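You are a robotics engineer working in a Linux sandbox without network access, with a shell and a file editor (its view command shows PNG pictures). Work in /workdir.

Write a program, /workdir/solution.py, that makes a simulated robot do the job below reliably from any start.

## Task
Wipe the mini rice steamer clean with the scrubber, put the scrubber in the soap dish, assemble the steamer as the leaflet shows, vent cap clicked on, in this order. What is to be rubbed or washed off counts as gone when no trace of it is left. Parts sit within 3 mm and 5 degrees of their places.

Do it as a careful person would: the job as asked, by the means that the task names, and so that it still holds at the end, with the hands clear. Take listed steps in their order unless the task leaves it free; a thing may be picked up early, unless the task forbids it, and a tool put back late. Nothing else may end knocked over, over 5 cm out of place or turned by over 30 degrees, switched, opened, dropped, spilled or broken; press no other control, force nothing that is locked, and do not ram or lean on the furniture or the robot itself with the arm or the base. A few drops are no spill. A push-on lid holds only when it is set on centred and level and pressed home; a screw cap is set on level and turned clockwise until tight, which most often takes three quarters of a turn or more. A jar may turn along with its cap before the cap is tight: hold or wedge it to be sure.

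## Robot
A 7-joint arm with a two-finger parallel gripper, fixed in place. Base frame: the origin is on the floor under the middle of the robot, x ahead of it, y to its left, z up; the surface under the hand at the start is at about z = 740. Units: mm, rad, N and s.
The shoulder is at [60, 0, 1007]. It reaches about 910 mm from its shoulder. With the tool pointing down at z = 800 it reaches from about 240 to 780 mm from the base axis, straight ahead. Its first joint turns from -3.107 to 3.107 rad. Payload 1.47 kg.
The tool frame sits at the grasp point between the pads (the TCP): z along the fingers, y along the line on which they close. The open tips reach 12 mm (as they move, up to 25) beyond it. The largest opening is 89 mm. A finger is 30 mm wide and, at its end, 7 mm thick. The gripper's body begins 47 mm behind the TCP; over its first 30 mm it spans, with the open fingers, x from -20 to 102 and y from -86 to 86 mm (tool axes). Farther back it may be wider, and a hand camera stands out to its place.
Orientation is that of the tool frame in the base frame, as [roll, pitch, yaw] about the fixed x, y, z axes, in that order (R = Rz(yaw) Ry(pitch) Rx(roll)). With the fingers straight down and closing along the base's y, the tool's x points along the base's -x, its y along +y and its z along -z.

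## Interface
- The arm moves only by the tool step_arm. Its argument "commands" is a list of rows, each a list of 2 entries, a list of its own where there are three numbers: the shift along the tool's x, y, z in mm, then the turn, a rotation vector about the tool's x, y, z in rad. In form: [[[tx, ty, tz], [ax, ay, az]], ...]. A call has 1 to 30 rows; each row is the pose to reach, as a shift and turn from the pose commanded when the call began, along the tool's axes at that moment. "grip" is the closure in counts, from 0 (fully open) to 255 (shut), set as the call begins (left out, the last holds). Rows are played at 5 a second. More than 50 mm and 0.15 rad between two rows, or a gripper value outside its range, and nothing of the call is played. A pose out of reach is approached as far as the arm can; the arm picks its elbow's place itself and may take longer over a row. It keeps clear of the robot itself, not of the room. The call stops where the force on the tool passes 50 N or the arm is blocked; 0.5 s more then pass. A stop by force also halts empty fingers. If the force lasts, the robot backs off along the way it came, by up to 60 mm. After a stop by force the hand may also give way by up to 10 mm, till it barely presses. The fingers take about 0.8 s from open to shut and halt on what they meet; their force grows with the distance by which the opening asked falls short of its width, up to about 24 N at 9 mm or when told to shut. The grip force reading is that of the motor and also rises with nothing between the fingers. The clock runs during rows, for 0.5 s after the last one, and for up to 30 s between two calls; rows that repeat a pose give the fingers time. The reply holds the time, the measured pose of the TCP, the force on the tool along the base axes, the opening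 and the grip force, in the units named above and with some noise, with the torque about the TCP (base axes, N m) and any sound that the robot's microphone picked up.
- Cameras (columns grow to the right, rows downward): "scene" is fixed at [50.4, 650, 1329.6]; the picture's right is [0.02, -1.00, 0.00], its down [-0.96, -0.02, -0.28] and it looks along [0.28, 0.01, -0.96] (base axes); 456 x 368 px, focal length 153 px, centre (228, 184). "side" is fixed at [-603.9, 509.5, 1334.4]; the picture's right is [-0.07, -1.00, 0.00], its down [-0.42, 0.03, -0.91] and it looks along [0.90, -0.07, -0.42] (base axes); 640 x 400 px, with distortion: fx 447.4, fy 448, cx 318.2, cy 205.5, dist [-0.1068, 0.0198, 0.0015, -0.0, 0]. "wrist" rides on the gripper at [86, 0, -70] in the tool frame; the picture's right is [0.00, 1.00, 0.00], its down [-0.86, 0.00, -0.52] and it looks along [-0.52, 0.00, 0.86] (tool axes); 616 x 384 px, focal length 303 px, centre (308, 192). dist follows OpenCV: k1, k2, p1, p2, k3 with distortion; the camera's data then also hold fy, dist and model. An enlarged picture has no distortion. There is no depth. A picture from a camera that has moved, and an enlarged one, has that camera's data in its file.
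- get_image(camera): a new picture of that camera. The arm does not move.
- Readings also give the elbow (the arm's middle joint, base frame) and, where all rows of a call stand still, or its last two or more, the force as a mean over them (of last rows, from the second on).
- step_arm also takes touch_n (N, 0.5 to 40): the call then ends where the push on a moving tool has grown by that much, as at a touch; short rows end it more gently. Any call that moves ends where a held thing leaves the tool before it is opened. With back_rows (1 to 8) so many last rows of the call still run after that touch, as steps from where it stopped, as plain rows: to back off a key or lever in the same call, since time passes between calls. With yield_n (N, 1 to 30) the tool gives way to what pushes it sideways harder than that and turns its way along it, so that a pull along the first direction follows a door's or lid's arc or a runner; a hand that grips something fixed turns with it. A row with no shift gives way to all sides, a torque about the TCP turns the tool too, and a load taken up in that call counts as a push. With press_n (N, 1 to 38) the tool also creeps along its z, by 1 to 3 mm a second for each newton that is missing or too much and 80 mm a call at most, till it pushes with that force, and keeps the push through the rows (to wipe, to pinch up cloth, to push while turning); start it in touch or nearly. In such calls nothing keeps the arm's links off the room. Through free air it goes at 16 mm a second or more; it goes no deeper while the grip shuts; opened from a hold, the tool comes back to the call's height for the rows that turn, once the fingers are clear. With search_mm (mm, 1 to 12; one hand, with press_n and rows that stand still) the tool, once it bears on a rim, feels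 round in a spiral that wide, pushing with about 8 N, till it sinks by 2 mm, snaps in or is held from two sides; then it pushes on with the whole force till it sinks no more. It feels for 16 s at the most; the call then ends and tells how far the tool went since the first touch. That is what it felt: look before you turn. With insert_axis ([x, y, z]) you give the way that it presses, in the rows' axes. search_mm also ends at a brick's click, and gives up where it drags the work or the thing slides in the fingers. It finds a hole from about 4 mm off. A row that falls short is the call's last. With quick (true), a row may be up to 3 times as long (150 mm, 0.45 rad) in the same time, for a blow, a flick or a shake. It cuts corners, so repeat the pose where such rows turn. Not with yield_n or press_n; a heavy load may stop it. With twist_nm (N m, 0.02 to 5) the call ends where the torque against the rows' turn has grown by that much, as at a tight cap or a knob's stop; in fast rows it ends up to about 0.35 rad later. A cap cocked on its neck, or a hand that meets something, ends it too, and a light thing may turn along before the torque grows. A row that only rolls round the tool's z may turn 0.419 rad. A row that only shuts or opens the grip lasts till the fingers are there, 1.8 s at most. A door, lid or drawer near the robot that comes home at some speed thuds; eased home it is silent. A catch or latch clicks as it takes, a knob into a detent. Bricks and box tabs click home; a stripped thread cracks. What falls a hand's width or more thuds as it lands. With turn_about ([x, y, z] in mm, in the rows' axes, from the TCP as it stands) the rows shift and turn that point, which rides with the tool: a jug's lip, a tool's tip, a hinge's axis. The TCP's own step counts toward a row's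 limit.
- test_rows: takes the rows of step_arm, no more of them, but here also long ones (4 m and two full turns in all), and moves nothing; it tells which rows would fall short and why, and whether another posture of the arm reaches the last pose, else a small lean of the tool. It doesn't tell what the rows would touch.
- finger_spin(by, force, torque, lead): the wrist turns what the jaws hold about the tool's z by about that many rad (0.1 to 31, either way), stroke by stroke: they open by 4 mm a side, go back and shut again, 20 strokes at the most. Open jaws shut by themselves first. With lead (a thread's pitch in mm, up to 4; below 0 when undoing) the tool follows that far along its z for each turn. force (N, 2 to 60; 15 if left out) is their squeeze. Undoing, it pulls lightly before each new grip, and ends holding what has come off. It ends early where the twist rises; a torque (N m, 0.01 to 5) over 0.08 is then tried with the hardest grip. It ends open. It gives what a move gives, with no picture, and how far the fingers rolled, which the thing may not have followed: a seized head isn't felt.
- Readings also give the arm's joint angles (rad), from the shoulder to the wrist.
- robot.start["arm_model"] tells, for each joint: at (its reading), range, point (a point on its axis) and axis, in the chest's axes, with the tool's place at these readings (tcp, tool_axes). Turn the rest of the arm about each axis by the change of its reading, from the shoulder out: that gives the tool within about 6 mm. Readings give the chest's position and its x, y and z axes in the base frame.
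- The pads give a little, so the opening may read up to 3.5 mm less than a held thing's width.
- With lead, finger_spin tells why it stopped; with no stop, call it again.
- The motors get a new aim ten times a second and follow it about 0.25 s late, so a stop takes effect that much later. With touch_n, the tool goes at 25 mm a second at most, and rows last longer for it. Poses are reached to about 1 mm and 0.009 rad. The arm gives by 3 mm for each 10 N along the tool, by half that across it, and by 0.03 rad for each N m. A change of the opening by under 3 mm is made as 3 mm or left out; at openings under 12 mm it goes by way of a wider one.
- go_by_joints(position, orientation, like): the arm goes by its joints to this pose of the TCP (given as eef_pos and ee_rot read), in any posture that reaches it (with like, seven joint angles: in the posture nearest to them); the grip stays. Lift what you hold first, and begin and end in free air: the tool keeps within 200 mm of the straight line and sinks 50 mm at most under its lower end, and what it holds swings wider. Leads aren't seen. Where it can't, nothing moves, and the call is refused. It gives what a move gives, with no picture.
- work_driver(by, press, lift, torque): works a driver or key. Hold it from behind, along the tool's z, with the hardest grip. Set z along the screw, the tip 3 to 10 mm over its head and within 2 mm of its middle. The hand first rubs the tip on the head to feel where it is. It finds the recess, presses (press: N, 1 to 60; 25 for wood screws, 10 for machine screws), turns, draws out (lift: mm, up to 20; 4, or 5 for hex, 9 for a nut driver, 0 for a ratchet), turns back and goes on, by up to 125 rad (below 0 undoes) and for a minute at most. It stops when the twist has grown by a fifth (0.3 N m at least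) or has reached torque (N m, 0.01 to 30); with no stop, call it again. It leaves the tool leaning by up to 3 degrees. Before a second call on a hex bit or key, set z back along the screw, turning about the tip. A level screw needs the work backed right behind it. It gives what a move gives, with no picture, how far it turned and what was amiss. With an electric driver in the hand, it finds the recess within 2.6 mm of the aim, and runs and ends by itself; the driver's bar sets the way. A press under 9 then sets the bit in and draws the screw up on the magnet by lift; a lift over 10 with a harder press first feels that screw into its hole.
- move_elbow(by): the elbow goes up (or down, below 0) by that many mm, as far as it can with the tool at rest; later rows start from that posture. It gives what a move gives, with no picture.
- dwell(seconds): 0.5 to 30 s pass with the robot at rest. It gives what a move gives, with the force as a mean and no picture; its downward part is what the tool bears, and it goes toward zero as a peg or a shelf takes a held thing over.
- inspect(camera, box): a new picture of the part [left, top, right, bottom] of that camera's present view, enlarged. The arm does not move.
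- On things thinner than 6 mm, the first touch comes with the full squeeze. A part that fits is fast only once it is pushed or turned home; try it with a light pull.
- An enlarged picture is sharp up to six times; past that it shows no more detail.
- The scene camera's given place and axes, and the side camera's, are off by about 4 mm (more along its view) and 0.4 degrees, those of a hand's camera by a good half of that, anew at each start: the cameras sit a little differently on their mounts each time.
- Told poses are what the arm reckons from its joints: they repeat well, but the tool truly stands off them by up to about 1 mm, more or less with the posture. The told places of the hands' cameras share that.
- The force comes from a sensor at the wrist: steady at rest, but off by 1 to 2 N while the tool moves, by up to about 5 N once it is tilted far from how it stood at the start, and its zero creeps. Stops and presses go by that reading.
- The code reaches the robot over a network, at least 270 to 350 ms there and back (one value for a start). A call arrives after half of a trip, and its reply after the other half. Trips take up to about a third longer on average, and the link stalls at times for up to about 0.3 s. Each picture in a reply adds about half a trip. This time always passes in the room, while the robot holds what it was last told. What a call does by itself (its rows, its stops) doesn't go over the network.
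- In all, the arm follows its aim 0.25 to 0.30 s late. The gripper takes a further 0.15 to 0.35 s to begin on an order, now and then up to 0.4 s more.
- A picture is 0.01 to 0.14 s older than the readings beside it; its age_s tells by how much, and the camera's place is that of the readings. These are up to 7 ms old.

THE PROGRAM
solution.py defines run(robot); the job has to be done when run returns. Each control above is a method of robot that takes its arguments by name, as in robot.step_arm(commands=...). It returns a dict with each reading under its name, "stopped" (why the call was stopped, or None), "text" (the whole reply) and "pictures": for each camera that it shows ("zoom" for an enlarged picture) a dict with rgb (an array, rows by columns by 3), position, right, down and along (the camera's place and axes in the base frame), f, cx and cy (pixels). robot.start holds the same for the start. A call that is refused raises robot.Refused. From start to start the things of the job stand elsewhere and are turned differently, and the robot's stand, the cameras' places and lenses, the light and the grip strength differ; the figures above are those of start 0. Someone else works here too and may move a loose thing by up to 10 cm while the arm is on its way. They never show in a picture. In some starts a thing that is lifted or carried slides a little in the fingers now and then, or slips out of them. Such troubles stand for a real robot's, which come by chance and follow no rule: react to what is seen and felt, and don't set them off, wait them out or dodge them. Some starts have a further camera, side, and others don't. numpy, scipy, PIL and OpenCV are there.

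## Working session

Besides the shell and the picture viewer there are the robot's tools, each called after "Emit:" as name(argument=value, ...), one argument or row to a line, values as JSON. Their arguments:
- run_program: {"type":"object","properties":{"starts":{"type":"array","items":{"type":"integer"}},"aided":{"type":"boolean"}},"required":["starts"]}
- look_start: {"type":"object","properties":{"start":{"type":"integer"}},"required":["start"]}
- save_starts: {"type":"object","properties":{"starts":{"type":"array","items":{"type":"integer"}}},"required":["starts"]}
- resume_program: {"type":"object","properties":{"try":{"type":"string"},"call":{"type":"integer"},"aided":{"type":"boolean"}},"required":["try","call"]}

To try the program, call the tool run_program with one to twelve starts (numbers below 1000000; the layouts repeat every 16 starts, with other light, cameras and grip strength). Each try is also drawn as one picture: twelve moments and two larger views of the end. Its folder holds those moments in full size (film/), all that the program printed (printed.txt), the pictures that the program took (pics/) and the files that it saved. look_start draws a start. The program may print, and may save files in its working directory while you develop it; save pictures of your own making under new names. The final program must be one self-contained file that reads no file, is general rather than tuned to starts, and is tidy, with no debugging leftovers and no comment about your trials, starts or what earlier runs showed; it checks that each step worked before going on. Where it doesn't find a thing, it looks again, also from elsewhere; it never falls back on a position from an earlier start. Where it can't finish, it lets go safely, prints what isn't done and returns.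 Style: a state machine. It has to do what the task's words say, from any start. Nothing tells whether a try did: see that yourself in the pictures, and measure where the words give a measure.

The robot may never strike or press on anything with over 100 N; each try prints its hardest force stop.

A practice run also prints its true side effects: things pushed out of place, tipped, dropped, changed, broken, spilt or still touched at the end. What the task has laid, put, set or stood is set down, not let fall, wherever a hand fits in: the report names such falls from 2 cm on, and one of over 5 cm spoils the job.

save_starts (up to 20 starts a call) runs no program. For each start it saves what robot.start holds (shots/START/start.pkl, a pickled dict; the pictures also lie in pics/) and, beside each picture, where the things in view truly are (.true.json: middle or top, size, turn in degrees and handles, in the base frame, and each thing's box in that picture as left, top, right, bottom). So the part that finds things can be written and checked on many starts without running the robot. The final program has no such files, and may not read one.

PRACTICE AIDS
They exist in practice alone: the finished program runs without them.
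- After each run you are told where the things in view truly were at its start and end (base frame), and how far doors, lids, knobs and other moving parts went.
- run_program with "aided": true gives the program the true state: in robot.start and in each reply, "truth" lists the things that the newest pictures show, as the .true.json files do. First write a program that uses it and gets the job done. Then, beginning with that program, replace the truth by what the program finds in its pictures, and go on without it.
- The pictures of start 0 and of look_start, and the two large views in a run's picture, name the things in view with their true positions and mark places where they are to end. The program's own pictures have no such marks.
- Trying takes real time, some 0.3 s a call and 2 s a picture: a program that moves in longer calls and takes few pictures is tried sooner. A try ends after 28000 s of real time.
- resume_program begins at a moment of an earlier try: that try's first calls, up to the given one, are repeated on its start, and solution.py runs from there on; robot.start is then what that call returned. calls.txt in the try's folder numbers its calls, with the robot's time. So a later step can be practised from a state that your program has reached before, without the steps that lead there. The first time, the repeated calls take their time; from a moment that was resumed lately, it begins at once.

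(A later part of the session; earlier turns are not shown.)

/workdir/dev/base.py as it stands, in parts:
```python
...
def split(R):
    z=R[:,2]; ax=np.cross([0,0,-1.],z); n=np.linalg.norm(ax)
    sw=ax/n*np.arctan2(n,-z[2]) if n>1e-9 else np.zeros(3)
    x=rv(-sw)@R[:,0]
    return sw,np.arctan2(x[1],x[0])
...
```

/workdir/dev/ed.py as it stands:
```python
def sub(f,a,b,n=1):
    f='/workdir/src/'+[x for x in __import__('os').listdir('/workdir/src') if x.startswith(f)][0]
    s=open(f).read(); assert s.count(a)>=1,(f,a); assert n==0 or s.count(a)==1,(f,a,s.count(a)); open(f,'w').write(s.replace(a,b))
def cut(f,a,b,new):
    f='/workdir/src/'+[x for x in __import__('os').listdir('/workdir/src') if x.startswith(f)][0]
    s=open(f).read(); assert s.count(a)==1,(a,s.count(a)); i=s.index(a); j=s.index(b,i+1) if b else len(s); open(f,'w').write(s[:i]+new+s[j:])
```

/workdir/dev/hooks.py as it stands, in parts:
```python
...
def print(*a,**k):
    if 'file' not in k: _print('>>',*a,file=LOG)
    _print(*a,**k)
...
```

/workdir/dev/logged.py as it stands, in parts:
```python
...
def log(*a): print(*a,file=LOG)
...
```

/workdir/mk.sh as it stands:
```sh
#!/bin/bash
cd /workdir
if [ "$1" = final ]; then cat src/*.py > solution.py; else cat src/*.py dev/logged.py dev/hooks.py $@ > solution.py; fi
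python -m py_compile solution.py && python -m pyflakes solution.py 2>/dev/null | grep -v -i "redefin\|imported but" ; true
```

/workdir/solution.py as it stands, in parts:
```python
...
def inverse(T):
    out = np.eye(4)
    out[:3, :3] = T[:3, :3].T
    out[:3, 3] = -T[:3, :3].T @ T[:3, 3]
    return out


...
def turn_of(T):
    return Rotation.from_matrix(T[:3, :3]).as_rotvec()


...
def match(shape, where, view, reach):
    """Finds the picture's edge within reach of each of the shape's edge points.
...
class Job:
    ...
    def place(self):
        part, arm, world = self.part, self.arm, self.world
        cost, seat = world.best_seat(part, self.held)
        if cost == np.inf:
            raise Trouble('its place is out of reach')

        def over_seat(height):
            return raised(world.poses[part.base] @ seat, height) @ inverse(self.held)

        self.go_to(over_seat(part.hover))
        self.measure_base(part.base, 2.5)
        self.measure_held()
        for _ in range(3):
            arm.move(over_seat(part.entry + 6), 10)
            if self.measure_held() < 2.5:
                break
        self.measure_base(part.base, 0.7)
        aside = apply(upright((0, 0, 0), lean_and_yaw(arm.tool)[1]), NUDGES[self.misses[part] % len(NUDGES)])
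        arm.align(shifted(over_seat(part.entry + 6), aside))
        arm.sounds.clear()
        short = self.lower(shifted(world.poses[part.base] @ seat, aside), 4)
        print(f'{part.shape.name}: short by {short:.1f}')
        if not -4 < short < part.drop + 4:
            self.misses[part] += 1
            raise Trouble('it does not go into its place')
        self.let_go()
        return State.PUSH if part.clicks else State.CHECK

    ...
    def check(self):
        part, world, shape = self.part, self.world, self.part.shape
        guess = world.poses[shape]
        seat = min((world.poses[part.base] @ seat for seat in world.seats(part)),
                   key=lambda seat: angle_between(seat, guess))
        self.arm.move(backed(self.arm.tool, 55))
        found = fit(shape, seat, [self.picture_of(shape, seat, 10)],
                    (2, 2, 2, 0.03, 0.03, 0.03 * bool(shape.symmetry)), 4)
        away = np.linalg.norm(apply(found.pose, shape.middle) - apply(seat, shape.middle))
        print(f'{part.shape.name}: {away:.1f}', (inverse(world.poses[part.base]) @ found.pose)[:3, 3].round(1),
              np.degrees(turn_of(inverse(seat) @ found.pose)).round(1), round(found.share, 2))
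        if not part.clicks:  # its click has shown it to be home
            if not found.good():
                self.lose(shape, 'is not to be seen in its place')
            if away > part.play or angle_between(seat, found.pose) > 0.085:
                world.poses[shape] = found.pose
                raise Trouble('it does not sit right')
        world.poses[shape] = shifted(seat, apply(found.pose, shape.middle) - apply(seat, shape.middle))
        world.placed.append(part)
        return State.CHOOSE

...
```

```bash
cd /workdir; cat > dev/lg.sh <<'EOF'
#!/bin/bash
# lg.sh run from-regex [lines]
sed -n "/$2/,\$p" /workdir/runs/$1*/log.txt | grep -v "dwell\|inspect\|get_image" | sed 's/ M \[[^]]*\]//; s/step_arm//; s/commands/c/; s/stopped in row/row/; s/the force on the tool changed by as much as was asked.*/touch/; s/ gf [0-9.]*//' | tr -d "'" | tr -s ' ' | cut -c1-${4:-210} | head -${3:-30}
EOF
chmod +x dev/lg.sh; dev/lg.sh 015_start1 '== pick paddle call 383' 60
```

```text
== pick paddle call 383
 384 709s {c: 4, grip: 147} [337.5, 312.6, 771.0] F [-0.6, -0.1, -0.4] gap 37.4 
 385 712s {c: 12} [335.5, 311.2, 993.9] F [-0.6, 0.1, -0.6] gap 37.4 
 386 719s {c: 30} [341.4, 310.1, 995.6] F [-0.2, -0.2, -0.4] gap 37.4 
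 387 723s {c: 13} [343.4, 308.0, 997.8] F [-1.2, 0.1, -0.3] gap 37.4 
 388 725s {c: 5} [344.3, 308.2, 874.2] F [-0.8, 0.6, -0.4] gap 37.4 
FIT 093_pick_paddle 0.95 n93 [319.8 322.1 750.2] y-30.3 t90.0 d [-1.3 0.5 0.2] [ 0. -0. -0.3] T [320.0, 322.0, 750.0] y9.0 t90 z[744.0, 757.0]
 391 728s {c: 3} [341.9, 308.7, 795.9] F [-0.8, 0.2, -0.5] gap 37.4 
FIT 094_pick_paddle 0.95 n85 [319.7 322.1 749.9] y-30.2 t90.0 d [-0.1 -0.1 -0.3] [0. 0. 0.1] T [320.0, 322.0, 750.0] y9.0 t90 z[744.0, 757.0]
FIT 095_pick_paddle 0.95 n178 [319.8 322.1 749.9] y-30.2 t90.0 d [0. 0. 0.] [-0. 0. -0.] T [320.0, 322.0, 750.0] y9.0 t90 z[744.0, 757.0]
 394 731s {c: 1} [342.0, 309.8, 795.3] F [-0.9, 0.3, -0.2] gap 37.4 
 396 734s {c: 6, touch_n: 5} [342.5, 309.1, 774.4] F [-0.9, 0.3, -0.3] gap 37.4 
 397 737s {c: 4, grip: 255} [342.5, 309.2, 774.6] F [-0.9, 0.3, -0.2] gap 17.6 
 398 738s {c: 4} [341.9, 308.9, 804.1] F [-1.1, 0.2, -1.1] gap 17.6 
 399 741s {c: 10} [341.4, 308.7, 968.9] F [-0.9, 0.3, -0.2] gap 0.0 q [ 0.81 0.08 -0.32 2.02 0.61 1.48 -2.31] STOP row 9: the held thing left the tool; the commanded pose is now the measured one
!! Trouble(the arm did not get through)
>> pick (paddle): the arm did not get through
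== recover paddle call 399
 400 743s {c: 4, grip: 170} [341.4, 308.7, 968.6] F [-1.1, 0.2, -0.3] gap 30.0 
 401 744s {c: 2} [341.4, 308.7, 998.2] F [-1.1, 0.0, -0.5] gap 30.0 
== choose paddle call 401
== search paddle call 401
 402 747s {c: 4, grip: 0} [341.5, 308.8, 997.9] F [-1.1, 0.1, -0.4] gap 88.5 
 403 752s {c: 19} [233.5, 327.9, 1056.0] F [0.2, -0.2, -0.1] gap 88.5 
 404 754s go_by_joints {} [233.2, 327.7, 1056.1] F [-0.1, -0.7, -0.3] gap 88.5 q [ 1.07 -0.8 0.01 2.65 0.02 0.74 -0.02] 
 407 759s {c: 10} [346.7, 81.0, 1057.3] F [0.0, -0.4, -0.5] gap 88.5 
 410 765s {c: 10} [369.5, -188.8, 1056.6] F [-0.3, -0.3, -0.6] gap 88.5 
 REFUSED go_by_joints {} it found no way there; nothing moved [369.80620466528217, -188.4788175097815, 1055.8834510355607] [-0.5478942494751089, -0.8278157714168699, 0.0, 2.6650032434320288, 0.00253282749215309
 413 770s move_elbow {by: 150} [369.5, -188.7, 1056.3] F [-0.2, -0.2, -0.8] gap 88.5 out of reach, approached as far as the arm can: row 1
 414 775s {c: 20} [343.4, 361.1, 1055.7] F [0.2, -0.4, 0.0] gap 88.5 
 415 776s {c: 1} [340.5, 360.4, 1054.9] F [0.0, -0.6, -0.4] gap 88.5 
== pick paddle call 417
 418 787s {c: 4, grip: 147} [340.5, 360.6, 1055.0] F [0.1, -0.5, -0.6] gap 37.1 
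 419 792s {c: 21} [433.4, 270.6, 993.8] F [-0.4, -0.2, -0.5] gap 37.1 
 420 794s {c: 5} [431.9, 270.1, 870.6] F [-0.1, 0.0, -0.3] gap 37.1 
FIT 096_pick_paddle 0.88 n98 [414.4 277.7 750.6] y-19.8 t90.0 d [ 1.3 -0.3 0.3] [-0. -0. 0.] T [414.0, 277.0, 750.0] y25.0 t90 z[744.0, 757.0]
 423 798s {c: 3} [434.6, 271.2, 792.7] F [-0.4, 0.1, -0.1] gap 37.1 
FIT 097_pick_paddle 0.93 n83 [414.4 277.7 750.4] y-19.8 t90.0 d [ 0. 0. -0.1] [ 0. -0. -0.] T [414.0, 277.0, 750.0] y25.0 t90 z[744.0, 757.0]
FIT 098_pick_paddle 0.91 n181 [414.3 277.7 750.4] y-19.8 t90.0 d [-0.1 0. -0. ] [-0. -0. 0.] T [414.0, 277.0, 750.0] y25.0 t90 z[744.0, 757.0]
 426 801s {c: 1} [433.8, 269.8, 791.7] F [-0.4, 0.0, -0.6] gap 37.1 
 428 804s {c: 6, touch_n: 5} [433.6, 271.5, 770.8] F [-0.3, 0.0, -0.5] gap 37.1 
 429 806s {c: 4, grip: 255} [433.8, 271.5, 771.2] F [-0.4, -0.2, -0.4] gap 17.9 
 430 808s {c: 4} [433.5, 270.8, 801.4] F [-0.3, 0.0, -1.1] gap 17.9 
 431 811s {c: 10} [433.6, 271.1, 995.6] F [-0.3, 0.2, -1.2] gap 17.9 
== regrip paddle call 431
 432 812s {c: 4} [338.5, 311.7, 995.6] F [-0.4, -0.3, -1.1] gap 17.9 
 433 815s {c: 6} [338.7, 312.5, 830.9] F [-0.3, -0.1, -0.8] gap 17.9 
FIT 099_measure_held_paddle 0.82 n34 [322.6 321.7 811. ] y175.0 t90.3 d [ 2. -0.8 -1.1] [-0. 0.1 0.1] T [321.0, 322.0, 810.0] y162.0 t90 z[803.0, 817.0]
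FIT 100_measure_held_paddle 1.00 n34 [320.7 322.7 809.5] y-35.3 t88.4 d [-0.1 -0.7 0.4] [-0. 2. 0.] T [321.0, 322.0, 810.0] y162.0 t90 z[803.0, 817.0]
 436 818s {c: 2} [340.1, 311.4, 780.1] F [-0.4, -0.1, -1.0] gap 17.9 
 437 820s {c: 6, touch_n: 3} [339.8, 310.8, 772.9] F [-0.5, 0.0, -0.9] gap 17.9 q [ 0.51 0.21 0.3 2.44 -0.06 0.51 1.39] STOP row 5: touch
 438 822s {c: 4, grip: 170} [340.0, 310.8, 773.1] F [-0.5, 0.0, -0.7] gap 29.6 
== pick paddle call 438
 439 824s {c: 4, grip: 147} [340.0, 310.8, 773.0] F [-0.5, 0.0, -0.7] gap 37.4 
 440 827s {c: 12} [339.8, 311.0, 994.8] F [-0.4, 0.0, -0.6] gap 37.4 
 441 834s {c: 30} [341.8, 309.5, 996.3] F [-0.6, -0.7, -0.7] gap 37.4 
 442 838s {c: 14} [343.5, 308.9, 997.3] F [-0.9, 0.1, -0.6] gap 37.4 
 443 840s {c: 5} [344.1, 308.2, 874.3] F [-1.0, 0.1, -0.6] gap 37.4 
FIT 101_pick_paddle 0.98 n93 [321.4 321.5 750.7] y-30.8 t90.0 d [ 0.3 -0.1 0.8] [ 0. 0. -0.8] T [322.0, 321.0, 750.0] y8.0 t90 z[744.0, 757.0]
 446 843s {c: 3} [343.5, 308.3, 795.8] F [-0.9, 0.2, -0.6] gap 37.4 
```

```bash
cd /workdir; cat > /tmp/e.py <<'EOF'
exec(open('/workdir/dev/ed.py').read())
sub('60',"print(f'{part.shape.name}: short by {short:.1f}')","debug(f'short by {short:.1f}')")
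cut('60',"        print(f'{part.shape.name}: {away:.1f}'","        if not part.clicks","""        debug(f'away {away:.1f}', (inverse(world.poses[part.base]) @ found.pose)[:3, 3].round(1), np.degrees(turn_of(inverse(seat) @ found.pose)).round(1), round(found.share, 2))
""")
EOF
python /tmp/e.py; cat >> dev/hooks.py <<'EOF'
def debug(*a): log('##',JOB.part.shape.name if JOB.part else '',*a)
EOF
sed -i 's#then cat src/\*.py > solution.py#then cat src/*.py | grep -v "^ *debug" > solution.py#' mk.sh; ./mk.sh
cat > dev/dg.py <<'EOF'
# digest of runs: troubles, slides, slips, final checks
import sys,glob,re,numpy as np
for pat in sys.argv[1:]:
  for d in sorted(glob.glob(f'/workdir/runs/{pat}*')):
    out=[]; st=''; chk={}; last=None
    for l in open(d+'/log.txt'):
        if l.startswith('=='): st=l[3:].strip()
        m=re.match(r'\s+(\d+) \d+s \w+ .*?\[([-\d., ]+)\] F',l)
        if m: call=m[1]; last=m[2]
        if 'left the tool' in l: out.append(f'  SLIP {st} @{call} [{last}]')
        elif l.startswith('!!'): out.append(f'  {st} @{call}: {l[3:].strip()[:110]}')
        elif 'REFUSED' in l or 'go_by_joints' in l: out.append(f'  gbj{"-refused" if "REFUSED" in l else ""} {st} @{call}')
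        elif 'heard' in l and 'snap' not in l: out.append(f'  {l[l.index("heard"):].strip()[:30]} {st} @{call}')
        m=re.match(r'FIT (\d+)_measure_held_(\w+) ([\d.]+) n(\d+) .* d \[(.*?)\] \[(.*?)\]',l)
        if m:
            v=np.array(m[5].split(),float); a=np.array(m[6].split(),float)
            if np.linalg.norm(v)>2.8 or np.linalg.norm(a)>3 or float(m[3])<.7: out.append(f'  held {m[2]} #{m[1]} {m[3]} {v} {a}')
        m=re.match(r'FIT (\d+)_measure_base_(\w+) ([\d.]+) n(\d+) .* d \[(.*?)\] \[(.*?)\]',l)
        if m and (float(m[3])<.65 or np.linalg.norm(np.array(m[5].split(),float))>2.5): out.append(f'  base {m[2]} #{m[1]} {m[3]} [{m[5]}] {st}')
        m=re.match(r'## (.*) short by (.*)',l)
        if m: chk[m[1]]=m[2]
        m=re.match(r'## (.*) away (\S+) \[.*\] \[(.*)\] (\S+)',l)
        if m: chk[m[1]]=chk.get(m[1],'')+'/%s/%.0f°'%(m[2],np.linalg.norm(np.array(m[3].split(),float)))+('' if float(m[4])>.8 else '/'+m[4])
    print(d.split('/')[-1],' '.join(k.split()[-1][:3]+':'+v for k,v in chk.items())); print('\n'.join(out))
EOF
python dev/dg.py 015
```

```text
015_start1 
  gbj survey  call 0 @18
  gbj pick pot call 94 @98
  pick basket call 125 @133: Trouble('the basket is no longer where it was')
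  gbj-refused search basket call 136 @139
  base steamer #047 0.00 [0. 0. 0.] place lid call 212
  base steamer #050 0.00 [0. 0. 0.] place lid call 212
  SLIP pick paddle call 342 @354 [533.5, -337.7, 800.4]
  pick paddle call 342 @354: Trouble('the arm did not get through')
  SLIP pick paddle call 383 @399 [341.4, 308.7, 968.9]
  pick paddle call 383 @399: Trouble('the arm did not get through')
  gbj search paddle call 401 @404
  gbj-refused search paddle call 401 @410
015_start3 
  gbj survey  call 0 @13
  base steamer #046 0.00 [0. 0. 0.] place lid call 198
  base steamer #049 0.00 [0. 0. 0.] place lid call 198
  pick drip cup call 275 @282: Trouble('the drip cup is no longer where it was')
```

Emit:
run_program(
  starts=[2,4,5,6,7,10],
  aided=true,
)

```text
start 2: the program ran to its end; ended at 755 s after 395 calls; force stops 0; side effects: none; picture: runs/016_start2/film.png
truly, at the start (base frame, mm): scrubber middle [598.0, 208.0, 809.0], turned 90.0 degrees; mini rice steamer middle [522.0, 12.0, 812.0], turned -97.0 degrees; wand dish top [335.0, 10.0, 744.0], turned -90.0 degrees; mini steamer pot middle [365.0, 255.0, 787.0], turned 90.0 degrees; steam basket middle [374.0, -355.0, 761.0], turned 90.0 degrees; sealing ring middle [555.0, -260.0, 752.0], turned 90.0 degrees; mini steamer lid middle [535.0, 351.0, 776.0], turned 28.0 degrees; steam valve middle [398.0, 395.0, 754.0], turned 90.0 degrees; drip cup middle [328.0, -125.0, 764.0], turned 18.0 degrees; paddle holder middle [319.0, 392.0, 771.0], turned -15.0 degrees; mini rice paddle middle [554.0, -400.0, 750.0], turned 39.0 degrees; vent cap middle [417.0, -235.0, 757.0], turned 90.0 degrees
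truly, at the end (base frame, mm): scrubber middle [335.0, 9.0, 809.0], turned -45.0 degrees; mini rice steamer middle [522.0, 12.0, 812.0], turned -97.0 degrees; wand dish top [335.0, 10.0, 744.0], turned -90.0 degrees; mini steamer pot middle [522.0, 15.0, 829.0], turned -7.0 degrees; steam basket middle [522.0, 15.0, 858.0], turned 143.0 degrees; sealing ring middle [522.0, 15.0, 870.0], turned 112.0 degrees; mini steamer lid middle [528.0, 13.0, 903.0], turned -97.0 degrees; steam valve middle [564.0, 9.0, 911.0], turned 38.0 degrees; drip cup middle [509.0, -93.0, 824.0], turned -97.0 degrees; paddle holder middle [534.0, 120.0, 823.0], turned -97.0 degrees; mini rice paddle middle [535.0, 128.0, 880.0], turned -96.0 degrees; vent cap middle [563.0, 9.0, 915.0], turned 128.0 degrees; dish tray middle [460.0, 310.0, 746.0], turned -90.0 degrees; leaflet middle [838.0, 123.0, 873.0], turned -75.0 degrees; soap dish middle [335.0, 10.0, 747.0], turned -90.0 degrees
pick (lid): the arm did not get through
The steamer is clean and assembled.

start 4: the program ran to its end; ended at 959 s after 534 calls; force stops 0; side effects: none; picture: runs/016_start4/film.png
truly, at the start (base frame, mm): scrubber middle [338.0, 627.0, 809.0], turned 131.0 degrees; mini rice steamer middle [419.0, 446.0, 812.0], turned -46.0 degrees; wand dish top [342.0, 274.0, 744.0], turned 156.0 degrees; mini steamer pot middle [131.0, 510.0, 787.0], turned 131.0 degrees; steam basket middle [571.0, 83.0, 761.0], turned 135.0 degrees; sealing ring middle [631.0, 278.0, 752.0], turned 135.0 degrees; mini steamer lid middle [196.0, 694.0, 776.0], turned 69.0 degrees; steam valve middle [64.0, 638.0, 754.0], turned 131.0 degrees; drip cup middle [448.0, 158.0, 768.0], turned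 35.0 degrees; paddle holder middle [7.0, 583.0, 771.0], turned 26.0 degrees; mini rice paddle middle [730.0, 179.0, 750.0], turned 83.0 degrees; vent cap middle [516.0, 198.0, 757.0], turned 135.0 degrees; soap dish middle [342.0, 274.0, 747.0], turned 156.0 degrees
truly, at the end (base frame, mm): scrubber middle [341.0, 274.0, 809.0], turned 31.0 degrees; mini rice steamer middle [419.0, 446.0, 812.0], turned -46.0 degrees; wand dish top [342.0, 274.0, 744.0], turned 156.0 degrees; mini steamer pot middle [416.0, 448.0, 829.0], turned 40.0 degrees; steam basket middle [417.0, 449.0, 858.0], turned 178.0 degrees; sealing ring middle [417.0, 448.0, 870.0], turned 164.0 degrees; mini steamer lid middle [422.0, 453.0, 903.0], turned -46.0 degrees; steam valve middle [447.0, 477.0, 911.0], turned 86.0 degrees; drip cup middle [492.0, 369.0, 824.0], turned -46.0 degrees; paddle holder middle [343.0, 525.0, 823.0], turned -46.0 degrees; mini rice paddle middle [340.0, 527.0, 880.0], turned -46.0 degrees; vent cap middle [447.0, 477.0, 915.0], turned 164.0 degrees; dish tray middle [167.0, 614.0, 746.0], turned -49.0 degrees; soap dish middle [342.0, 274.0, 747.0], turned 156.0 degrees
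place (drip cup): it does not go into its place
check (paddle): it does not sit right
check (paddle): it does not sit right
check (paddle): it does not sit right
check (paddle): it does not sit right
The steamer is clean and assembled.

start 5: the program ran to its end; ended at 867 s after 473 calls; force stops 0; side effects: none; picture: runs/016_start5/film.png
truly, at the start (base frame, mm): scrubber middle [541.0, 105.0, 809.0], turned 91.0 degrees; mini rice steamer middle [451.0, -85.0, 812.0], turned -92.0 degrees; wand dish top [276.0, -47.0, 744.0], turned -76.0 degrees; mini steamer pot middle [307.0, 149.0, 787.0], turned 91.0 degrees; steam basket middle [327.0, -447.0, 761.0], turned 87.0 degrees; sealing ring middle [513.0, -363.0, 752.0], turned 87.0 degrees; mini steamer lid middle [476.0, 248.0, 776.0], turned 29.0 degrees; steam valve middle [338.0, 290.0, 754.0], turned 91.0 degrees; drip cup middle [296.0, -197.0, 764.0], turned 99.0 degrees; paddle holder middle [260.0, 285.0, 771.0], turned -14.0 degrees; mini rice paddle middle [505.0, -503.0, 750.0], turned 36.0 degrees; vent cap middle [350.0, -333.0, 757.0], turned -126.0 degrees; dish tray middle [401.0, 206.0, 746.0], turned -89.0 degrees
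truly, at the end (base frame, mm): scrubber middle [276.0, -47.0, 809.0], turned -61.0 degrees; mini rice steamer middle [451.0, -85.0, 812.0], turned -92.0 degrees; wand dish top [276.0, -47.0, 744.0], turned -76.0 degrees; mini steamer pot middle [451.0, -81.0, 829.0], turned 13.0 degrees; steam basket middle [452.0, -80.0, 858.0], turned 130.0 degrees; sealing ring middle [451.0, -83.0, 870.0], turned 113.0 degrees; mini steamer lid middle [458.0, -83.0, 903.0], turned -92.0 degrees; steam valve middle [493.0, -84.0, 911.0], turned 28.0 degrees; drip cup middle [447.0, -189.0, 824.0], turned 87.0 degrees; paddle holder middle [454.0, 25.0, 823.0], turned -92.0 degrees; mini rice paddle middle [454.0, 32.0, 880.0], turned 87.0 degrees; vent cap middle [493.0, -84.0, 915.0], turned -100.0 degrees; dish tray middle [401.0, 206.0, 746.0], turned -89.0 degrees; soap dish middle [276.0, -47.0, 747.0], turned -76.0 degrees; leaflet middle [774.0, -76.0, 873.0], turned -91.0 degrees
pick (pot): the arm did not get through
place (drip cup): it does not go into its place
place (drip cup): it does not go into its place
place (drip cup): it does not go into its place
pick (paddle): the arm did not get through
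The steamer is clean and assembled.

start 6: the program ran to its end; ended at 1172 s after 614 calls; force stops 0; side effects: none; picture: runs/016_start6/film.png
truly, at the start (base frame, mm): scrubber middle [546.0, 150.0, 809.0], turned 88.0 degrees; mini rice steamer middle [472.0, -35.0, 812.0], turned -87.0 degrees; wand dish top [280.0, -13.0, 744.0], turned -15.0 degrees; mini steamer pot middle [315.0, 207.0, 787.0], turned 88.0 degrees; steam basket middle [330.0, -398.0, 761.0], turned 85.0 degrees; sealing ring middle [519.0, -319.0, 752.0], turned 85.0 degrees; mini steamer lid middle [489.0, 296.0, 776.0], turned 26.0 degrees; steam valve middle [354.0, 345.0, 754.0], turned 88.0 degrees; drip cup middle [322.0, -233.0, 768.0], turned 52.0 degrees; paddle holder middle [275.0, 345.0, 771.0], turned -17.0 degrees; mini rice paddle middle [507.0, -459.0, 750.0], turned 33.0 degrees; vent cap middle [383.0, -283.0, 757.0], turned 85.0 degrees; soap dish middle [280.0, -13.0, 747.0], turned -15.0 degrees
truly, at the end (base frame, mm): scrubber middle [280.0, -12.0, 809.0], turned 134.0 degrees; mini rice steamer middle [472.0, -35.0, 812.0], turned -87.0 degrees; wand dish top [280.0, -13.0, 744.0], turned -15.0 degrees; mini steamer pot middle [471.0, -32.0, 829.0], turned 1.0 degrees; steam basket middle [472.0, -33.0, 858.0], turned 147.0 degrees; sealing ring middle [472.0, -32.0, 870.0], turned 102.0 degrees; mini steamer lid middle [478.0, -32.0, 903.0], turned -87.0 degrees; steam valve middle [513.0, -30.0, 911.0], turned 46.0 degrees; drip cup middle [476.0, -140.0, 824.0], turned 92.0 degrees; paddle holder middle [466.0, 74.0, 823.0], turned -87.0 degrees; mini rice paddle middle [466.0, 77.0, 880.0], turned -87.0 degrees; vent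 cap middle [512.0, -30.0, 915.0], turned 118.0 degrees; dish tray middle [413.0, 258.0, 746.0], turned -92.0 degrees; soap dish middle [280.0, -13.0, 747.0], turned -15.0 degrees; leaflet middle [779.0, -21.0, 873.0], turned -79.0 degrees
search (paddle): not to be seen
search (paddle): not to be seen
search (paddle): not to be seen
search (paddle): not to be seen
search (paddle): not to be seen
search (paddle): not to be seen
place (paddle): it does not go into its place
The steamer is clean and assembled.

start 7: the program ran to its end; ended at 610 s after 313 calls; force stops 0; side effects: none; picture: runs/016_start7/film.png
truly, at the start (base frame, mm): scrubber middle [637.0, 195.0, 809.0], turned 88.0 degrees; mini rice steamer middle [514.0, 14.0, 812.0], turned -87.0 degrees; wand dish top [347.0, 52.0, 744.0], turned -94.0 degrees; mini steamer pot middle [406.0, 251.0, 787.0], turned 88.0 degrees; steam basket middle [367.0, -349.0, 761.0], turned 90.0 degrees; sealing ring middle [548.0, -254.0, 752.0], turned 90.0 degrees; mini steamer lid middle [579.0, 341.0, 776.0], turned 26.0 degrees; steam valve middle [444.0, 390.0, 754.0], turned 88.0 degrees; drip cup middle [352.0, -121.0, 764.0], turned 137.0 degrees; paddle holder middle [365.0, 389.0, 771.0], turned -17.0 degrees; mini rice paddle middle [548.0, -394.0, 750.0], turned 39.0 degrees; vent cap middle [395.0, -235.0, 757.0], turned 7.0 degrees; dish tray middle [465.0, -294.0, 746.0], turned -90.0 degrees
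truly, at the end (base frame, mm): scrubber middle [348.0, 52.0, 809.0], turned 130.0 degrees; mini rice steamer middle [514.0, 14.0, 812.0], turned -87.0 degrees; wand dish top [347.0, 52.0, 744.0], turned -94.0 degrees; mini steamer pot middle [513.0, 19.0, 829.0], turned 3.0 degrees; steam basket middle [513.0, 21.0, 858.0], turned 138.0 degrees; sealing ring middle [551.0, -263.0, 752.0], turned 81.0 degrees; mini steamer lid middle [579.0, 341.0, 776.0], turned 26.0 degrees; steam valve middle [444.0, 390.0, 754.0], turned 88.0 degrees; drip cup middle [352.0, -121.0, 764.0], turned 137.0 degrees; paddle holder middle [365.0, 389.0, 771.0], turned -17.0 degrees; mini rice paddle middle [548.0, -395.0, 750.0], turned 39.0 degrees; vent cap middle [396.0, -236.0, 757.0], turned 7.0 degrees; dish tray middle [466.0, -295.0, 746.0], turned -90.0 degrees; leaflet middle [842.0, -85.0, 873.0], turned -88.0 degrees; soap dish middle [347.0, 52.0, 747.0], turned -94.0 degrees
place (scrubber): it does not go into its place
pick (sealing ring): the sealing ring is no longer where it was
pick (sealing ring): the sealing ring is not between the fingers
pick (sealing ring): the sealing ring is not between the fingers
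pick (sealing ring): the arm did not get through
pick (sealing ring): the sealing ring is not between the fingers
pick (sealing ring): the sealing ring is not between the fingers
pick (sealing ring): the arm did not get through
pick (sealing ring): the sealing ring is not between the fingers
pick (sealing ring): the sealing ring is not between the fingers
pick (sealing ring): the sealing ring is not between the fingers
Not done: placing the sealing ring, placing the lid, placing the valve, placing the vent cap, placing the drip cup, placing the paddle holder, placing the paddle

start 10: the program ran to its end; ended at 1064 s after 597 calls; force stops 0; side effects: none; picture: runs/016_start10/film.png
truly, at the start (base frame, mm): scrubber middle [276.0, 641.0, 809.0], turned 135.0 degrees; mini rice steamer middle [339.0, 454.0, 812.0], turned 44.0 degrees; wand dish top [227.0, 297.0, 744.0], turned 121.0 degrees; mini steamer pot middle [78.0, 509.0, 787.0], turned 135.0 degrees; steam basket middle [510.0, 72.0, 761.0], turned 135.0 degrees; sealing ring middle [571.0, 268.0, 752.0], turned 135.0 degrees; mini steamer lid middle [130.0, 697.0, 776.0], turned 73.0 degrees; steam valve middle [2.0, 631.0, 754.0], turned 135.0 degrees; drip cup middle [391.0, 288.0, 764.0], turned 135.0 degrees; paddle holder middle [-51.0, 573.0, 771.0], turned 30.0 degrees; mini rice paddle middle [670.0, 169.0, 750.0], turned 84.0 degrees; vent cap middle [456.0, 188.0, 757.0], turned 135.0 degrees; soap dish middle [227.0, 297.0, 747.0], turned 121.0 degrees
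truly, at the end (base frame, mm): scrubber middle [228.0, 297.0, 809.0], turned -164.0 degrees; mini rice steamer middle [337.0, 453.0, 812.0], turned 46.0 degrees; wand dish top [227.0, 297.0, 744.0], turned 121.0 degrees; mini steamer pot middle [336.0, 451.0, 829.0], turned 136.0 degrees; steam basket middle [335.0, 451.0, 858.0], turned -179.0 degrees; sealing ring middle [337.0, 449.0, 870.0], turned 166.0 degrees; mini steamer lid middle [332.0, 451.0, 903.0], turned 46.0 degrees; steam valve middle [308.0, 475.0, 911.0], turned 109.0 degrees; drip cup middle [410.0, 528.0, 824.0], turned -134.0 degrees; paddle holder middle [260.0, 374.0, 823.0], turned 46.0 degrees; mini rice paddle middle [136.0, 695.0, 750.0], turned 8.0 degrees; vent cap middle [307.0, 476.0, 915.0], turned 171.0 degrees; dish tray middle [106.0, 615.0, 746.0], turned -45.0 degrees; soap dish middle [227.0, 297.0, 747.0], turned 121.0 degrees
place (drip cup): it does not go into its place
place (drip cup): it does not go into its place
place (drip cup): it does not go into its place
pick (paddle): the paddle is in the way of the fingers
pick (paddle): the paddle is in the way of the fingers
pick (paddle): the paddle is in the way of the fingers
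pick (paddle): the paddle is in the way of the fingers
pick (paddle): the paddle is in the way of the fingers
pick (paddle): the paddle is in the way of the fingers
pick (paddle): the paddle is in the way of the fingers
pick (paddle): the paddle is in the way of the fingers
pick (paddle): the paddle is in the way of the fingers
pick (paddle): the paddle is in the way of the fingers
Not done: placing the paddle
```

```bash
cd /workdir; python dev/dg.py 016 | grep -v "base steamer.*0.00" | sed "s/Trouble//" | cut -c1-200
```

```text
016_start10 scr:-0.7/1.0/0° pot:8.7/0.7/0° bas:0.5/0.6/0° rin:4.8/1.1/0° lid:0.2/0.6/0° val:0.4/0.7/0° cap:1.3/0.6/1° cup:-1.8/0.9/0° hol:-0.0/0.8/0°
  gbj survey  call 0 @14
  place drip cup call 289 @299: ('it does not go into its place')
  place drip cup call 301 @310: ('it does not go into its place')
  place drip cup call 312 @323: ('it does not go into its place')
  gbj pick paddle holder call 340 @346
  gbj pick paddle call 372 @377
  pick paddle call 397 @409: ('the paddle is in the way of the fingers')
  pick paddle call 419 @429: ('the paddle is in the way of the fingers')
  pick paddle call 439 @449: ('the paddle is in the way of the fingers')
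  pick paddle call 459 @469: ('the paddle is in the way of the fingers')
  pick paddle call 479 @489: ('the paddle is in the way of the fingers')
  pick paddle call 499 @511: ('the paddle is in the way of the fingers')
  pick paddle call 521 @533: ('the paddle is in the way of the fingers')
  pick paddle call 543 @553: ('the paddle is in the way of the fingers')
  pick paddle call 563 @573: ('the paddle is in the way of the fingers')
  pick paddle call 583 @593: ('the paddle is in the way of the fingers')
016_start2 scr:-2.5/1.4/0° pot:9.8/0.2/0° bas:0.5/0.9/0° rin:5.8/1.0/0° lid:0.6/0.9/0° val:0.4/0.8/0° cap:1.1/0.3/0° cup:-0.6/2.6/4° hol:-0.0/0.3/0° pad:2.0/0.7/2°
  gbj survey  call 0 @3
  gbj survey  call 0 @18
  held scrubber #010 0.86 [-3.3  0.2  6.4] [ 0.  -0.1 -0. ]
  SLIP pick lid call 180 @193 [546.5, 330.6, 843.8]
  pick lid call 180 @193: ('the arm did not get through')
  held valve #059 1.00 [-0.9  0.1  4.2] [ 0. -0. -0.]
  held paddle #094 0.83 [-0.   0.2 -3. ] [ 0.  -0.7  0. ]
  gbj place paddle call 376 @379
  held paddle #099 0.90 [-5.5  0.5  1.1] [-0.1  0.   0. ]
016_start4 scr:-0.1/0.9/0° pot:9.5/0.9/0° bas:0.3/0.7/0° rin:6.0/0.8/0° lid:0.0/0.7/0° val:0.8/0.7/0° cap:1.4/0.6/0° cup:-1.4/1.7/1° hol:-0.4/0.4/0° pad:1.9/1.7/1°
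  gbj survey  call 0 @13
  gbj pick valve call 223 @226
  place drip cup call 304 @314: ('it does not go into its place')
  check paddle call 411 @413: ('it does not sit right')
  check paddle call 440 @442: ('it does not sit right')
  check paddle call 470 @472: ('it does not sit right')
  check paddle call 500 @502: ('it does not sit right')
016_start5 scr:-2.9/1.6/0° pot:7.3/1.2/0° bas:0.5/0.8/0° rin:3.2/1.1/0° lid:0.7/0.9/1° val:0.6/0.1/0° cap:1.3/0.6/0° cup:-0.9/0.9/1° hol:0.9/0.7/0° pad:1.6/1.1/2°
  gbj survey  call 0 @4
  gbj-refused survey  call 0 @34
  held scrubber #007 0.80 [-4.5  0.3  8.2] [-0.  -0.1 -0. ]
  held scrubber #008 0.99 [-2.   0.1  6.5] [-0.2 -2.   0. ]
  base dish #014 0.61 [-1.  -2.8 -0.2] place scrubber call 93
  base dish #017 0.60 [-0.   0.1 -0.3] place scrubber call 93
  SLIP pick pot call 107 @121 [237.7, 167.9, 883.7]
  pick pot call 107 @121: ('the arm did not get through')
  held pot #026 0.99 [ 0.5 -4.7  5.7] [4.1 0.2 0.1]
  held ring #042 0.84 [ 1.9 -0.   7.7] [-4.3  0.1 -0. ]
  held ring #043 0.87 [ 2.7  0.3 -0.5] [-1.6 -2.9  0. ]
  place drip cup call 316 @326: ('it does not go into its place')
  place drip cup call 327 @336: ('it does not go into its place')
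  place drip cup call 337 @350: ('it does not go into its place')
  held holder #097 0.73 [-1.8  0.3  5.1] [-0.1  0.   0.1]
  held holder #098 0.82 [-0.1  1.   4.4] [-0.2  1.8  0. ]
  SLIP pick paddle call 418 @434 [356.6, -446.5, 891.1]
  pick paddle call 418 @434: ('the arm did not get through')
  gbj search paddle call 436 @440
  gbj pick paddle call 442 @445
  held paddle #115 0.89 [-8.5 -0.3 -2.8] [ 0. -0.  0.]
016_start6 scr:-0.7/1.1/0° pot:9.1/0.4/0° bas:0.3/0.9/0° rin:4.9/1.2/0° lid:0.6/0.9/1° val:0.3/0.8/0° cap:1.2/0.2/0° cup:-0.9/1.0/1° hol:0.1/0.4/0° pad:1.8/1.2/1°
  gbj survey  call 0 @18
  gbj-refused survey  call 0 @33
  gbj place scrubber call 96 @98
  gbj pick pot call 113 @117
  gbj search paddle call 341 @351
  gbj-refused search paddle call 341 @357
  search paddle call 341 @373: ('not to be seen')
  gbj search paddle call 375 @381
  gbj search paddle call 375 @385
  gbj-refused search paddle call 375 @391
  search paddle call 375 @406: ('not to be seen')
  gbj search paddle call 408 @414
  gbj search paddle call 408 @418
  gbj-refused search paddle call 408 @424
  search paddle call 408 @438: ('not to be seen')
  gbj search paddle call 440 @446
  gbj search paddle call 440 @450
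  gbj-refused search paddle call 440 @456
  search paddle call 440 @470: ('not to be seen')
  gbj-refused search paddle call 472 @487
  search paddle call 472 @501: ('not to be seen')
  gbj-refused search paddle call 503 @517
  search paddle call 503 @531: ('not to be seen')
  gbj search paddle call 533 @539
  held paddle #093 0.93 [-0.1 -0.   2.9] [-0.1 -0.   0. ]
  place paddle call 575 @590: ('it does not go into its place')
016_start7 scr:-3.8/2.7/0° pot:4.6/2.4/0° bas:1.2/1.6/0°
  gbj survey  call 0 @16
  base dish #013 0.52 [ 0.3  3.5 -0.1] place scrubber call 74
  base dish #017 0.56 [-0.2  0.3 -0.1] place scrubber call 74
  place scrubber call 74 @84: ('it does not go into its place')
  base dish #018 0.53 [-0.1 -0.1 -0.1] place scrubber call 85
  base dish #022 0.56 [ 0.1  0.2 -0.1] place scrubber call 85
  gbj pick pot call 98 @102
  held pot #028 1.00 [ 3.6 -9.9  6.1] [8.1 0.1 0. ]
  base pot #035 1.00 [ 0.3 -2.8  0.1] place basket call 140
  pick sealing ring call 154 @162: ('the sealing ring is no longer where it was')
  pick sealing ring call 169 @179: ('the sealing ring is not between the fingers')
  pick sealing ring call 185 @195: ('the sealing ring is not between the fingers')
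  SLIP pick sealing ring call 201 @212 [488.7, -320.7, 799.7]
  pick sealing ring call 201 @212: ('the arm did not get through')
  pick sealing ring call 218 @228: ('the sealing ring is not between the fingers')
  SLIP pick sealing ring call 234 @244 [477.5, -312.6, 782.8]
  pick sealing ring call 234 @244: ('the sealing ring is not between the fingers')
  SLIP pick sealing ring call 250 @263 [481.7, -316.3, 813.3]
  pick sealing ring call 250 @263: ('the arm did not get through')
  pick sealing ring call 269 @279: ('the sealing ring is not between the fingers')
  SLIP pick sealing ring call 285 @295 [567.0, -182.7, 782.3]
  pick sealing ring call 285 @295: ('the sealing ring is not between the fingers')
  pick sealing ring call 301 @311: ('the sealing ring is not between the fingers')
```

```bash
cd /workdir; dev/lg.sh 016_start7 '== survey' 45 200; grep FIT runs/016_start7/log.txt | sed -n '2,6p;36,48p' | cut -c1-170
```

```text
== survey call 0
 1 7s {c: 30} [428.7, -38.2, 1077.2] F [-0.1, 0.4, 0.4] gap 88.8 
 2 10s {c: 13} [404.2, 35.1, 1055.2] F [0.2, 0.4, 0.4] gap 88.8 
 5 18s {c: 19} [515.9, 54.3, 987.6] F [0.0, 0.3, 0.3] gap 88.8 
 8 22s {c: 9} [513.4, -15.7, 988.7] F [-0.4, -0.1, 0.1] gap 88.8 
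 11 31s {c: 30} [512.7, 33.8, 989.2] F [0.1, 0.0, 0.1] gap 88.8 
 12 34s {c: 9} [511.7, 49.6, 989.2] F [-0.5, -0.1, 0.6] gap 88.8 
 15 42s {c: 26} [481.5, 14.9, 987.4] F [-0.3, 1.0, 0.2] gap 88.8 
 16 44s go_by_joints {} [481.9, 15.3, 988.0] F [0.8, -0.4, 0.4] gap 88.8 q [ 0.04 -0.51 -0. 2.68 0.01 0.43 -0.01] 
FIT 001_calibrate_steamer 0.66 n804 [513.1 16.8 815.8] y-87.0 t0.0 d [-0. 0. 0.] [ 0. 0. -0.] T [514.0, 14.0, 812.0] y-87.0 t0 z[740.0, 884.0]
 19 48s {c: 3} [408.0, 38.0, 1054.6] F [-0.4, -0.4, 0.9] gap 88.8 
 22 59s {c: 9} [404.8, -232.7, 1055.5] F [0.6, -0.2, 0.5] gap 88.8 
 25 72s {c: 18} [426.4, 311.8, 1055.1] F [-0.6, 0.5, 0.5] gap 88.8 
 steamer [513. 17. 747.] -87; pot [406. 250. 750.] 0; sealing ring [ 548. -253. 751.] 0; soap dish [348. 52. 749.] 86; vent cap [ 396. -235. 751.] 0; basket [ 368. -349. 752.] 0; paddle [ 469. -395. 7
== choose call 27
== pick scrubber call 27
 28 82s {c: 4, grip: 130} [426.7, 311.7, 1055.6] F [-0.3, 0.2, 0.3] gap 43.2 
 29 84s {c: 8} [639.2, 196.1, 967.7] F [-0.1, -0.2, 0.8] gap 43.2 
FIT 002_pick_scrubber 0.97 n103 [639.1 198.3 814.4] y0.0 t0.0 d [0.8 3.1 1.9] [0. 0. 0.] T [637.0, 195.0, 809.0] y88.0 t0 z[744.0, 874.0]
 32 88s {c: 2} [639.0, 198.7, 914.8] F [0.1, 0.1, 0.7] gap 43.2 
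FIT 003_pick_scrubber 0.96 n112 [639.2 198.5 813.9] y0.0 t0.0 d [ 0.1 0.2 -0.5] [0. 0. 0.] T [637.0, 195.0, 809.0] y88.0 t0 z[744.0, 874.0]
FIT 004_pick_scrubber 0.97 n215 [639.2 198.4 813.9] y0.0 t0.0 d [-0.1 -0.1 -0.1] [0. 0. 0.] T [637.0, 195.0, 809.0] y88.0 t0 z[744.0, 874.0]
 35 93s {c: 12, touch_n: 5} [639.6, 198.2, 867.9] F [-0.2, -0.2, 0.6] gap 43.2 
 36 96s {c: 4, grip: 255} [639.7, 198.6, 868.2] F [-0.1, 0.0, 0.6] gap 23.2 
 37 97s {c: 4} [638.9, 198.3, 898.3] F [0.1, 0.1, -0.4] gap 23.2 
 38 100s {c: 8} [639.6, 198.2, 1051.0] F [0.3, -0.3, -0.4] gap 23.2 
== wipe scrubber call 38
 39 103s {c: 11} [426.1, 92.9, 1101.8] F [0.3, 0.1, 0.0] gap 23.2 
FIT 005_measure_base_steamer 0.88 n150 [515.1 16.8 815.7] y-86.9 t0.0 d [ 2. 0. -0.1] [0. 0. 0.1] T [514.0, 14.0, 812.0] y-87.0 t0 z[740.0, 884.0]
PLATE 6 max 0.385 bright 142 [727, 637, 563, 500, 337]
 43 107s {c: 5} [530.3, 2.7, 1051.4] F [-0.3, -0.3, 0.1] gap 23.2 
 44 109s {c: 2} [531.4, 3.3, 1010.6] F [0.4, 0.3, 0.2] gap 23.2 
FIT 007_measure_held_scrubber 0.97 n91 [530.8 3.5 956.4] y-42.9 t0.5 d [ 0.2 0.3 -0. ] [ 0.1 -0.1 -0. ] T [527.0, 3.0, 952.0] y45.0 t0 z[886.0, 1017.0]
 47 112s {c: 1} [530.6, 3.2, 1011.6] F [0.5, -0.1, -0.2] gap 23.2 
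 48 117s {c: 18, touch_n: 6} [530.4, 4.6, 922.3] F [0.0, 0.3, 0.8] gap 23.2 
 49 119s {c: 6, touch_n: 3} [531.1, 3.5, 910.3] F [0.5, 0.2, 0.1] gap 23.2 q [ 0.08 0.06 -0.07 2.14 0. 0.93 -0.03] STOP row 6: touch
 50 126s {c: 30, press_n: 6} [537.7, 15.4, 909.9] F [0.8, -2.1, 6.4] gap 23.2 
 51 133s {c: 30, press_n: 6} [544.3, 1.2, 910.2] F [0.2, 1.5, 5.0] gap 23.2 
 52 140s {c: 30, press_n: 6} [548.3, -4.3, 910.4] F [-1.0, -1.8, 7.1] gap 23.2 
 53 141s {c: 3} [547.8, -2.9, 931.4] F [0.1, -0.3, 0.0] gap 23.2 
== wipe scrubber call 53
 54 143s {c: 6} [547.3, -3.2, 1051.0] F [0.2, -0.1, 0.8] gap 23.2 
 55 145s {c: 5} [426.7, 93.7, 1102.1] F [0.4, -0.2, 0.5] gap 23.2 
FIT 008_measure_base_steamer 0.93 n152 [515.3 17.1 815.6] y-86.8 t0.0 d [ 0.2 0.3 -0.2] [0. 0. 0.1] T [514.0, 14.0, 812.0] y-87.0 t0 z[740.0, 884.0]
PLATE 9 max 0.007 bright 143 [0, 0, 0, 0, 0]
FIT 002_pick_scrubber 0.97 n103 [639.1 198.3 814.4] y0.0 t0.0 d [0.8 3.1 1.9] [0. 0. 0.] T [637.0, 195.0, 809.0] y88.0 t0 z[744.0, 874.0]
FIT 003_pick_scrubber 0.96 n112 [639.2 198.5 813.9] y0.0 t0.0 d [ 0.1  0.2 -0.5] [0. 0. 0.] T [637.0, 195.0, 809.0] y88.0 t0 z[744.0, 874.0]
FIT 004_pick_scrubber 0.97 n215 [639.2 198.4 813.9] y0.0 t0.0 d [-0.1 -0.1 -0.1] [0. 0. 0.] T [637.0, 195.0, 809.0] y88.0 t0 z[744.0, 874.0]
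FIT 005_measure_base_steamer 0.88 n150 [515.1  16.8 815.7] y-86.9 t0.0 d [ 2.   0.  -0.1] [0.  0.  0.1] T [514.0, 14.0, 812.0] y-87.0 t0 z[740.0, 884.0]
FIT 007_measure_held_scrubber 0.97 n91 [530.8   3.5 956.4] y-42.9 t0.5 d [ 0.2  0.3 -0. ] [ 0.1 -0.1 -0. ] T [527.0, 3.0, 952.0] y45.0 t0 z[886.0, 1017.0]
FIT 039_check_basket 0.99 n162 [516.7  21.6 863.4] y48.3 t0.2 d [ 0.7 -0.5  1.4] [0.1 0.2 0. ] T [513.0, 21.0, 858.0] y138.0 t0 z[841.0, 876.0]
FIT 040_pick_ring 1.00 n190 [ 551.6 -254.2  757.2] y0.0 t0.0 d [ 3.1 -0.9 -2.1] [0. 0. 0.] T [548.0, -254.0, 752.0] y90.0 t0 z[744.0, 760.0]
FIT 041_pick_ring 0.10 n127 [ 550.9 -254.3  757.4] y0.0 t0.0 d [-0.7 -0.   0.2] [0. 0. 0.] T [520.0, -245.0, 752.0] y90.0 t0 z[744.0, 760.0]
FIT 042_pick_ring 1.00 n194 [ 522.5 -246.4  757.6] y0.0 t0.0 d [ 2.3 -1.2 -1.7] [0. 0. 0.] T [520.0, -245.0, 752.0] y90.0 t0 z[744.0, 760.0]
FIT 043_pick_ring 1.00 n115 [ 522.4 -246.6  756.7] y0.0 t0.0 d [-0.1 -0.2 -0.9] [0. 0. 0.] T [520.0, -245.0, 752.0] y90.0 t0 z[744.0, 760.0]
FIT 044_pick_ring 0.94 n307 [ 522.5 -246.5  757.5] y0.0 t0.0 d [0.1 0.1 0.7] [0. 0. 0.] T [520.0, -245.0, 752.0] y90.0 t0 z[744.0, 760.0]
FIT 045_pick_ring 1.00 n191 [ 524.8 -247.9  757.1] y0.0 t0.0 d [ 2.3 -1.8 -2.1] [0. 0. 0.] T [522.0, -246.0, 752.0] y89.0 t0 z[744.0, 760.0]
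FIT 046_pick_ring 1.00 n115 [ 525.  -247.8  756.3] y0.0 t0.0 d [ 0.2  0.2 -0.8] [0. 0. 0.] T [522.0, -246.0, 752.0] y89.0 t0 z[744.0, 760.0]
FIT 047_pick_ring 1.00 n305 [ 524.9 -247.9  756.9] y0.0 t0.0 d [-0.1 -0.1  0.6] [0. 0. 0.] T [522.0, -246.0, 752.0] y89.0 t0 z[744.0, 760.0]
FIT 048_pick_ring 1.00 n190 [ 528.6 -251.   757.3] y0.0 t0.0 d [ 2.8 -1.8 -2. ] [0. 0. 0.] T [526.0, -250.0, 752.0] y86.0 t0 z[744.0, 760.0]
FIT 049_pick_ring 0.98 n114 [ 528.5 -251.2  756.5] y0.0 t0.0 d [-0.2 -0.2 -0.8] [0. 0. 0.] T [526.0, -250.0, 752.0] y86.0 t0 z[744.0, 760.0]
FIT 050_pick_ring 0.96 n304 [ 528.6 -251.   757.2] y0.0 t0.0 d [0.1 0.1 0.7] [0. 0. 0.] T [526.0, -250.0, 752.0] y86.0 t0 z[744.0, 760.0]
FIT 051_pick_ring 1.00 n191 [ 531.5 -253.9  757.3] y0.0 t0.0 d [ 1.7 -2.3 -1.7] [0. 0. 0.] T [529.0, -252.0, 752.0] y83.0 t0 z[744.0, 760.0]
```

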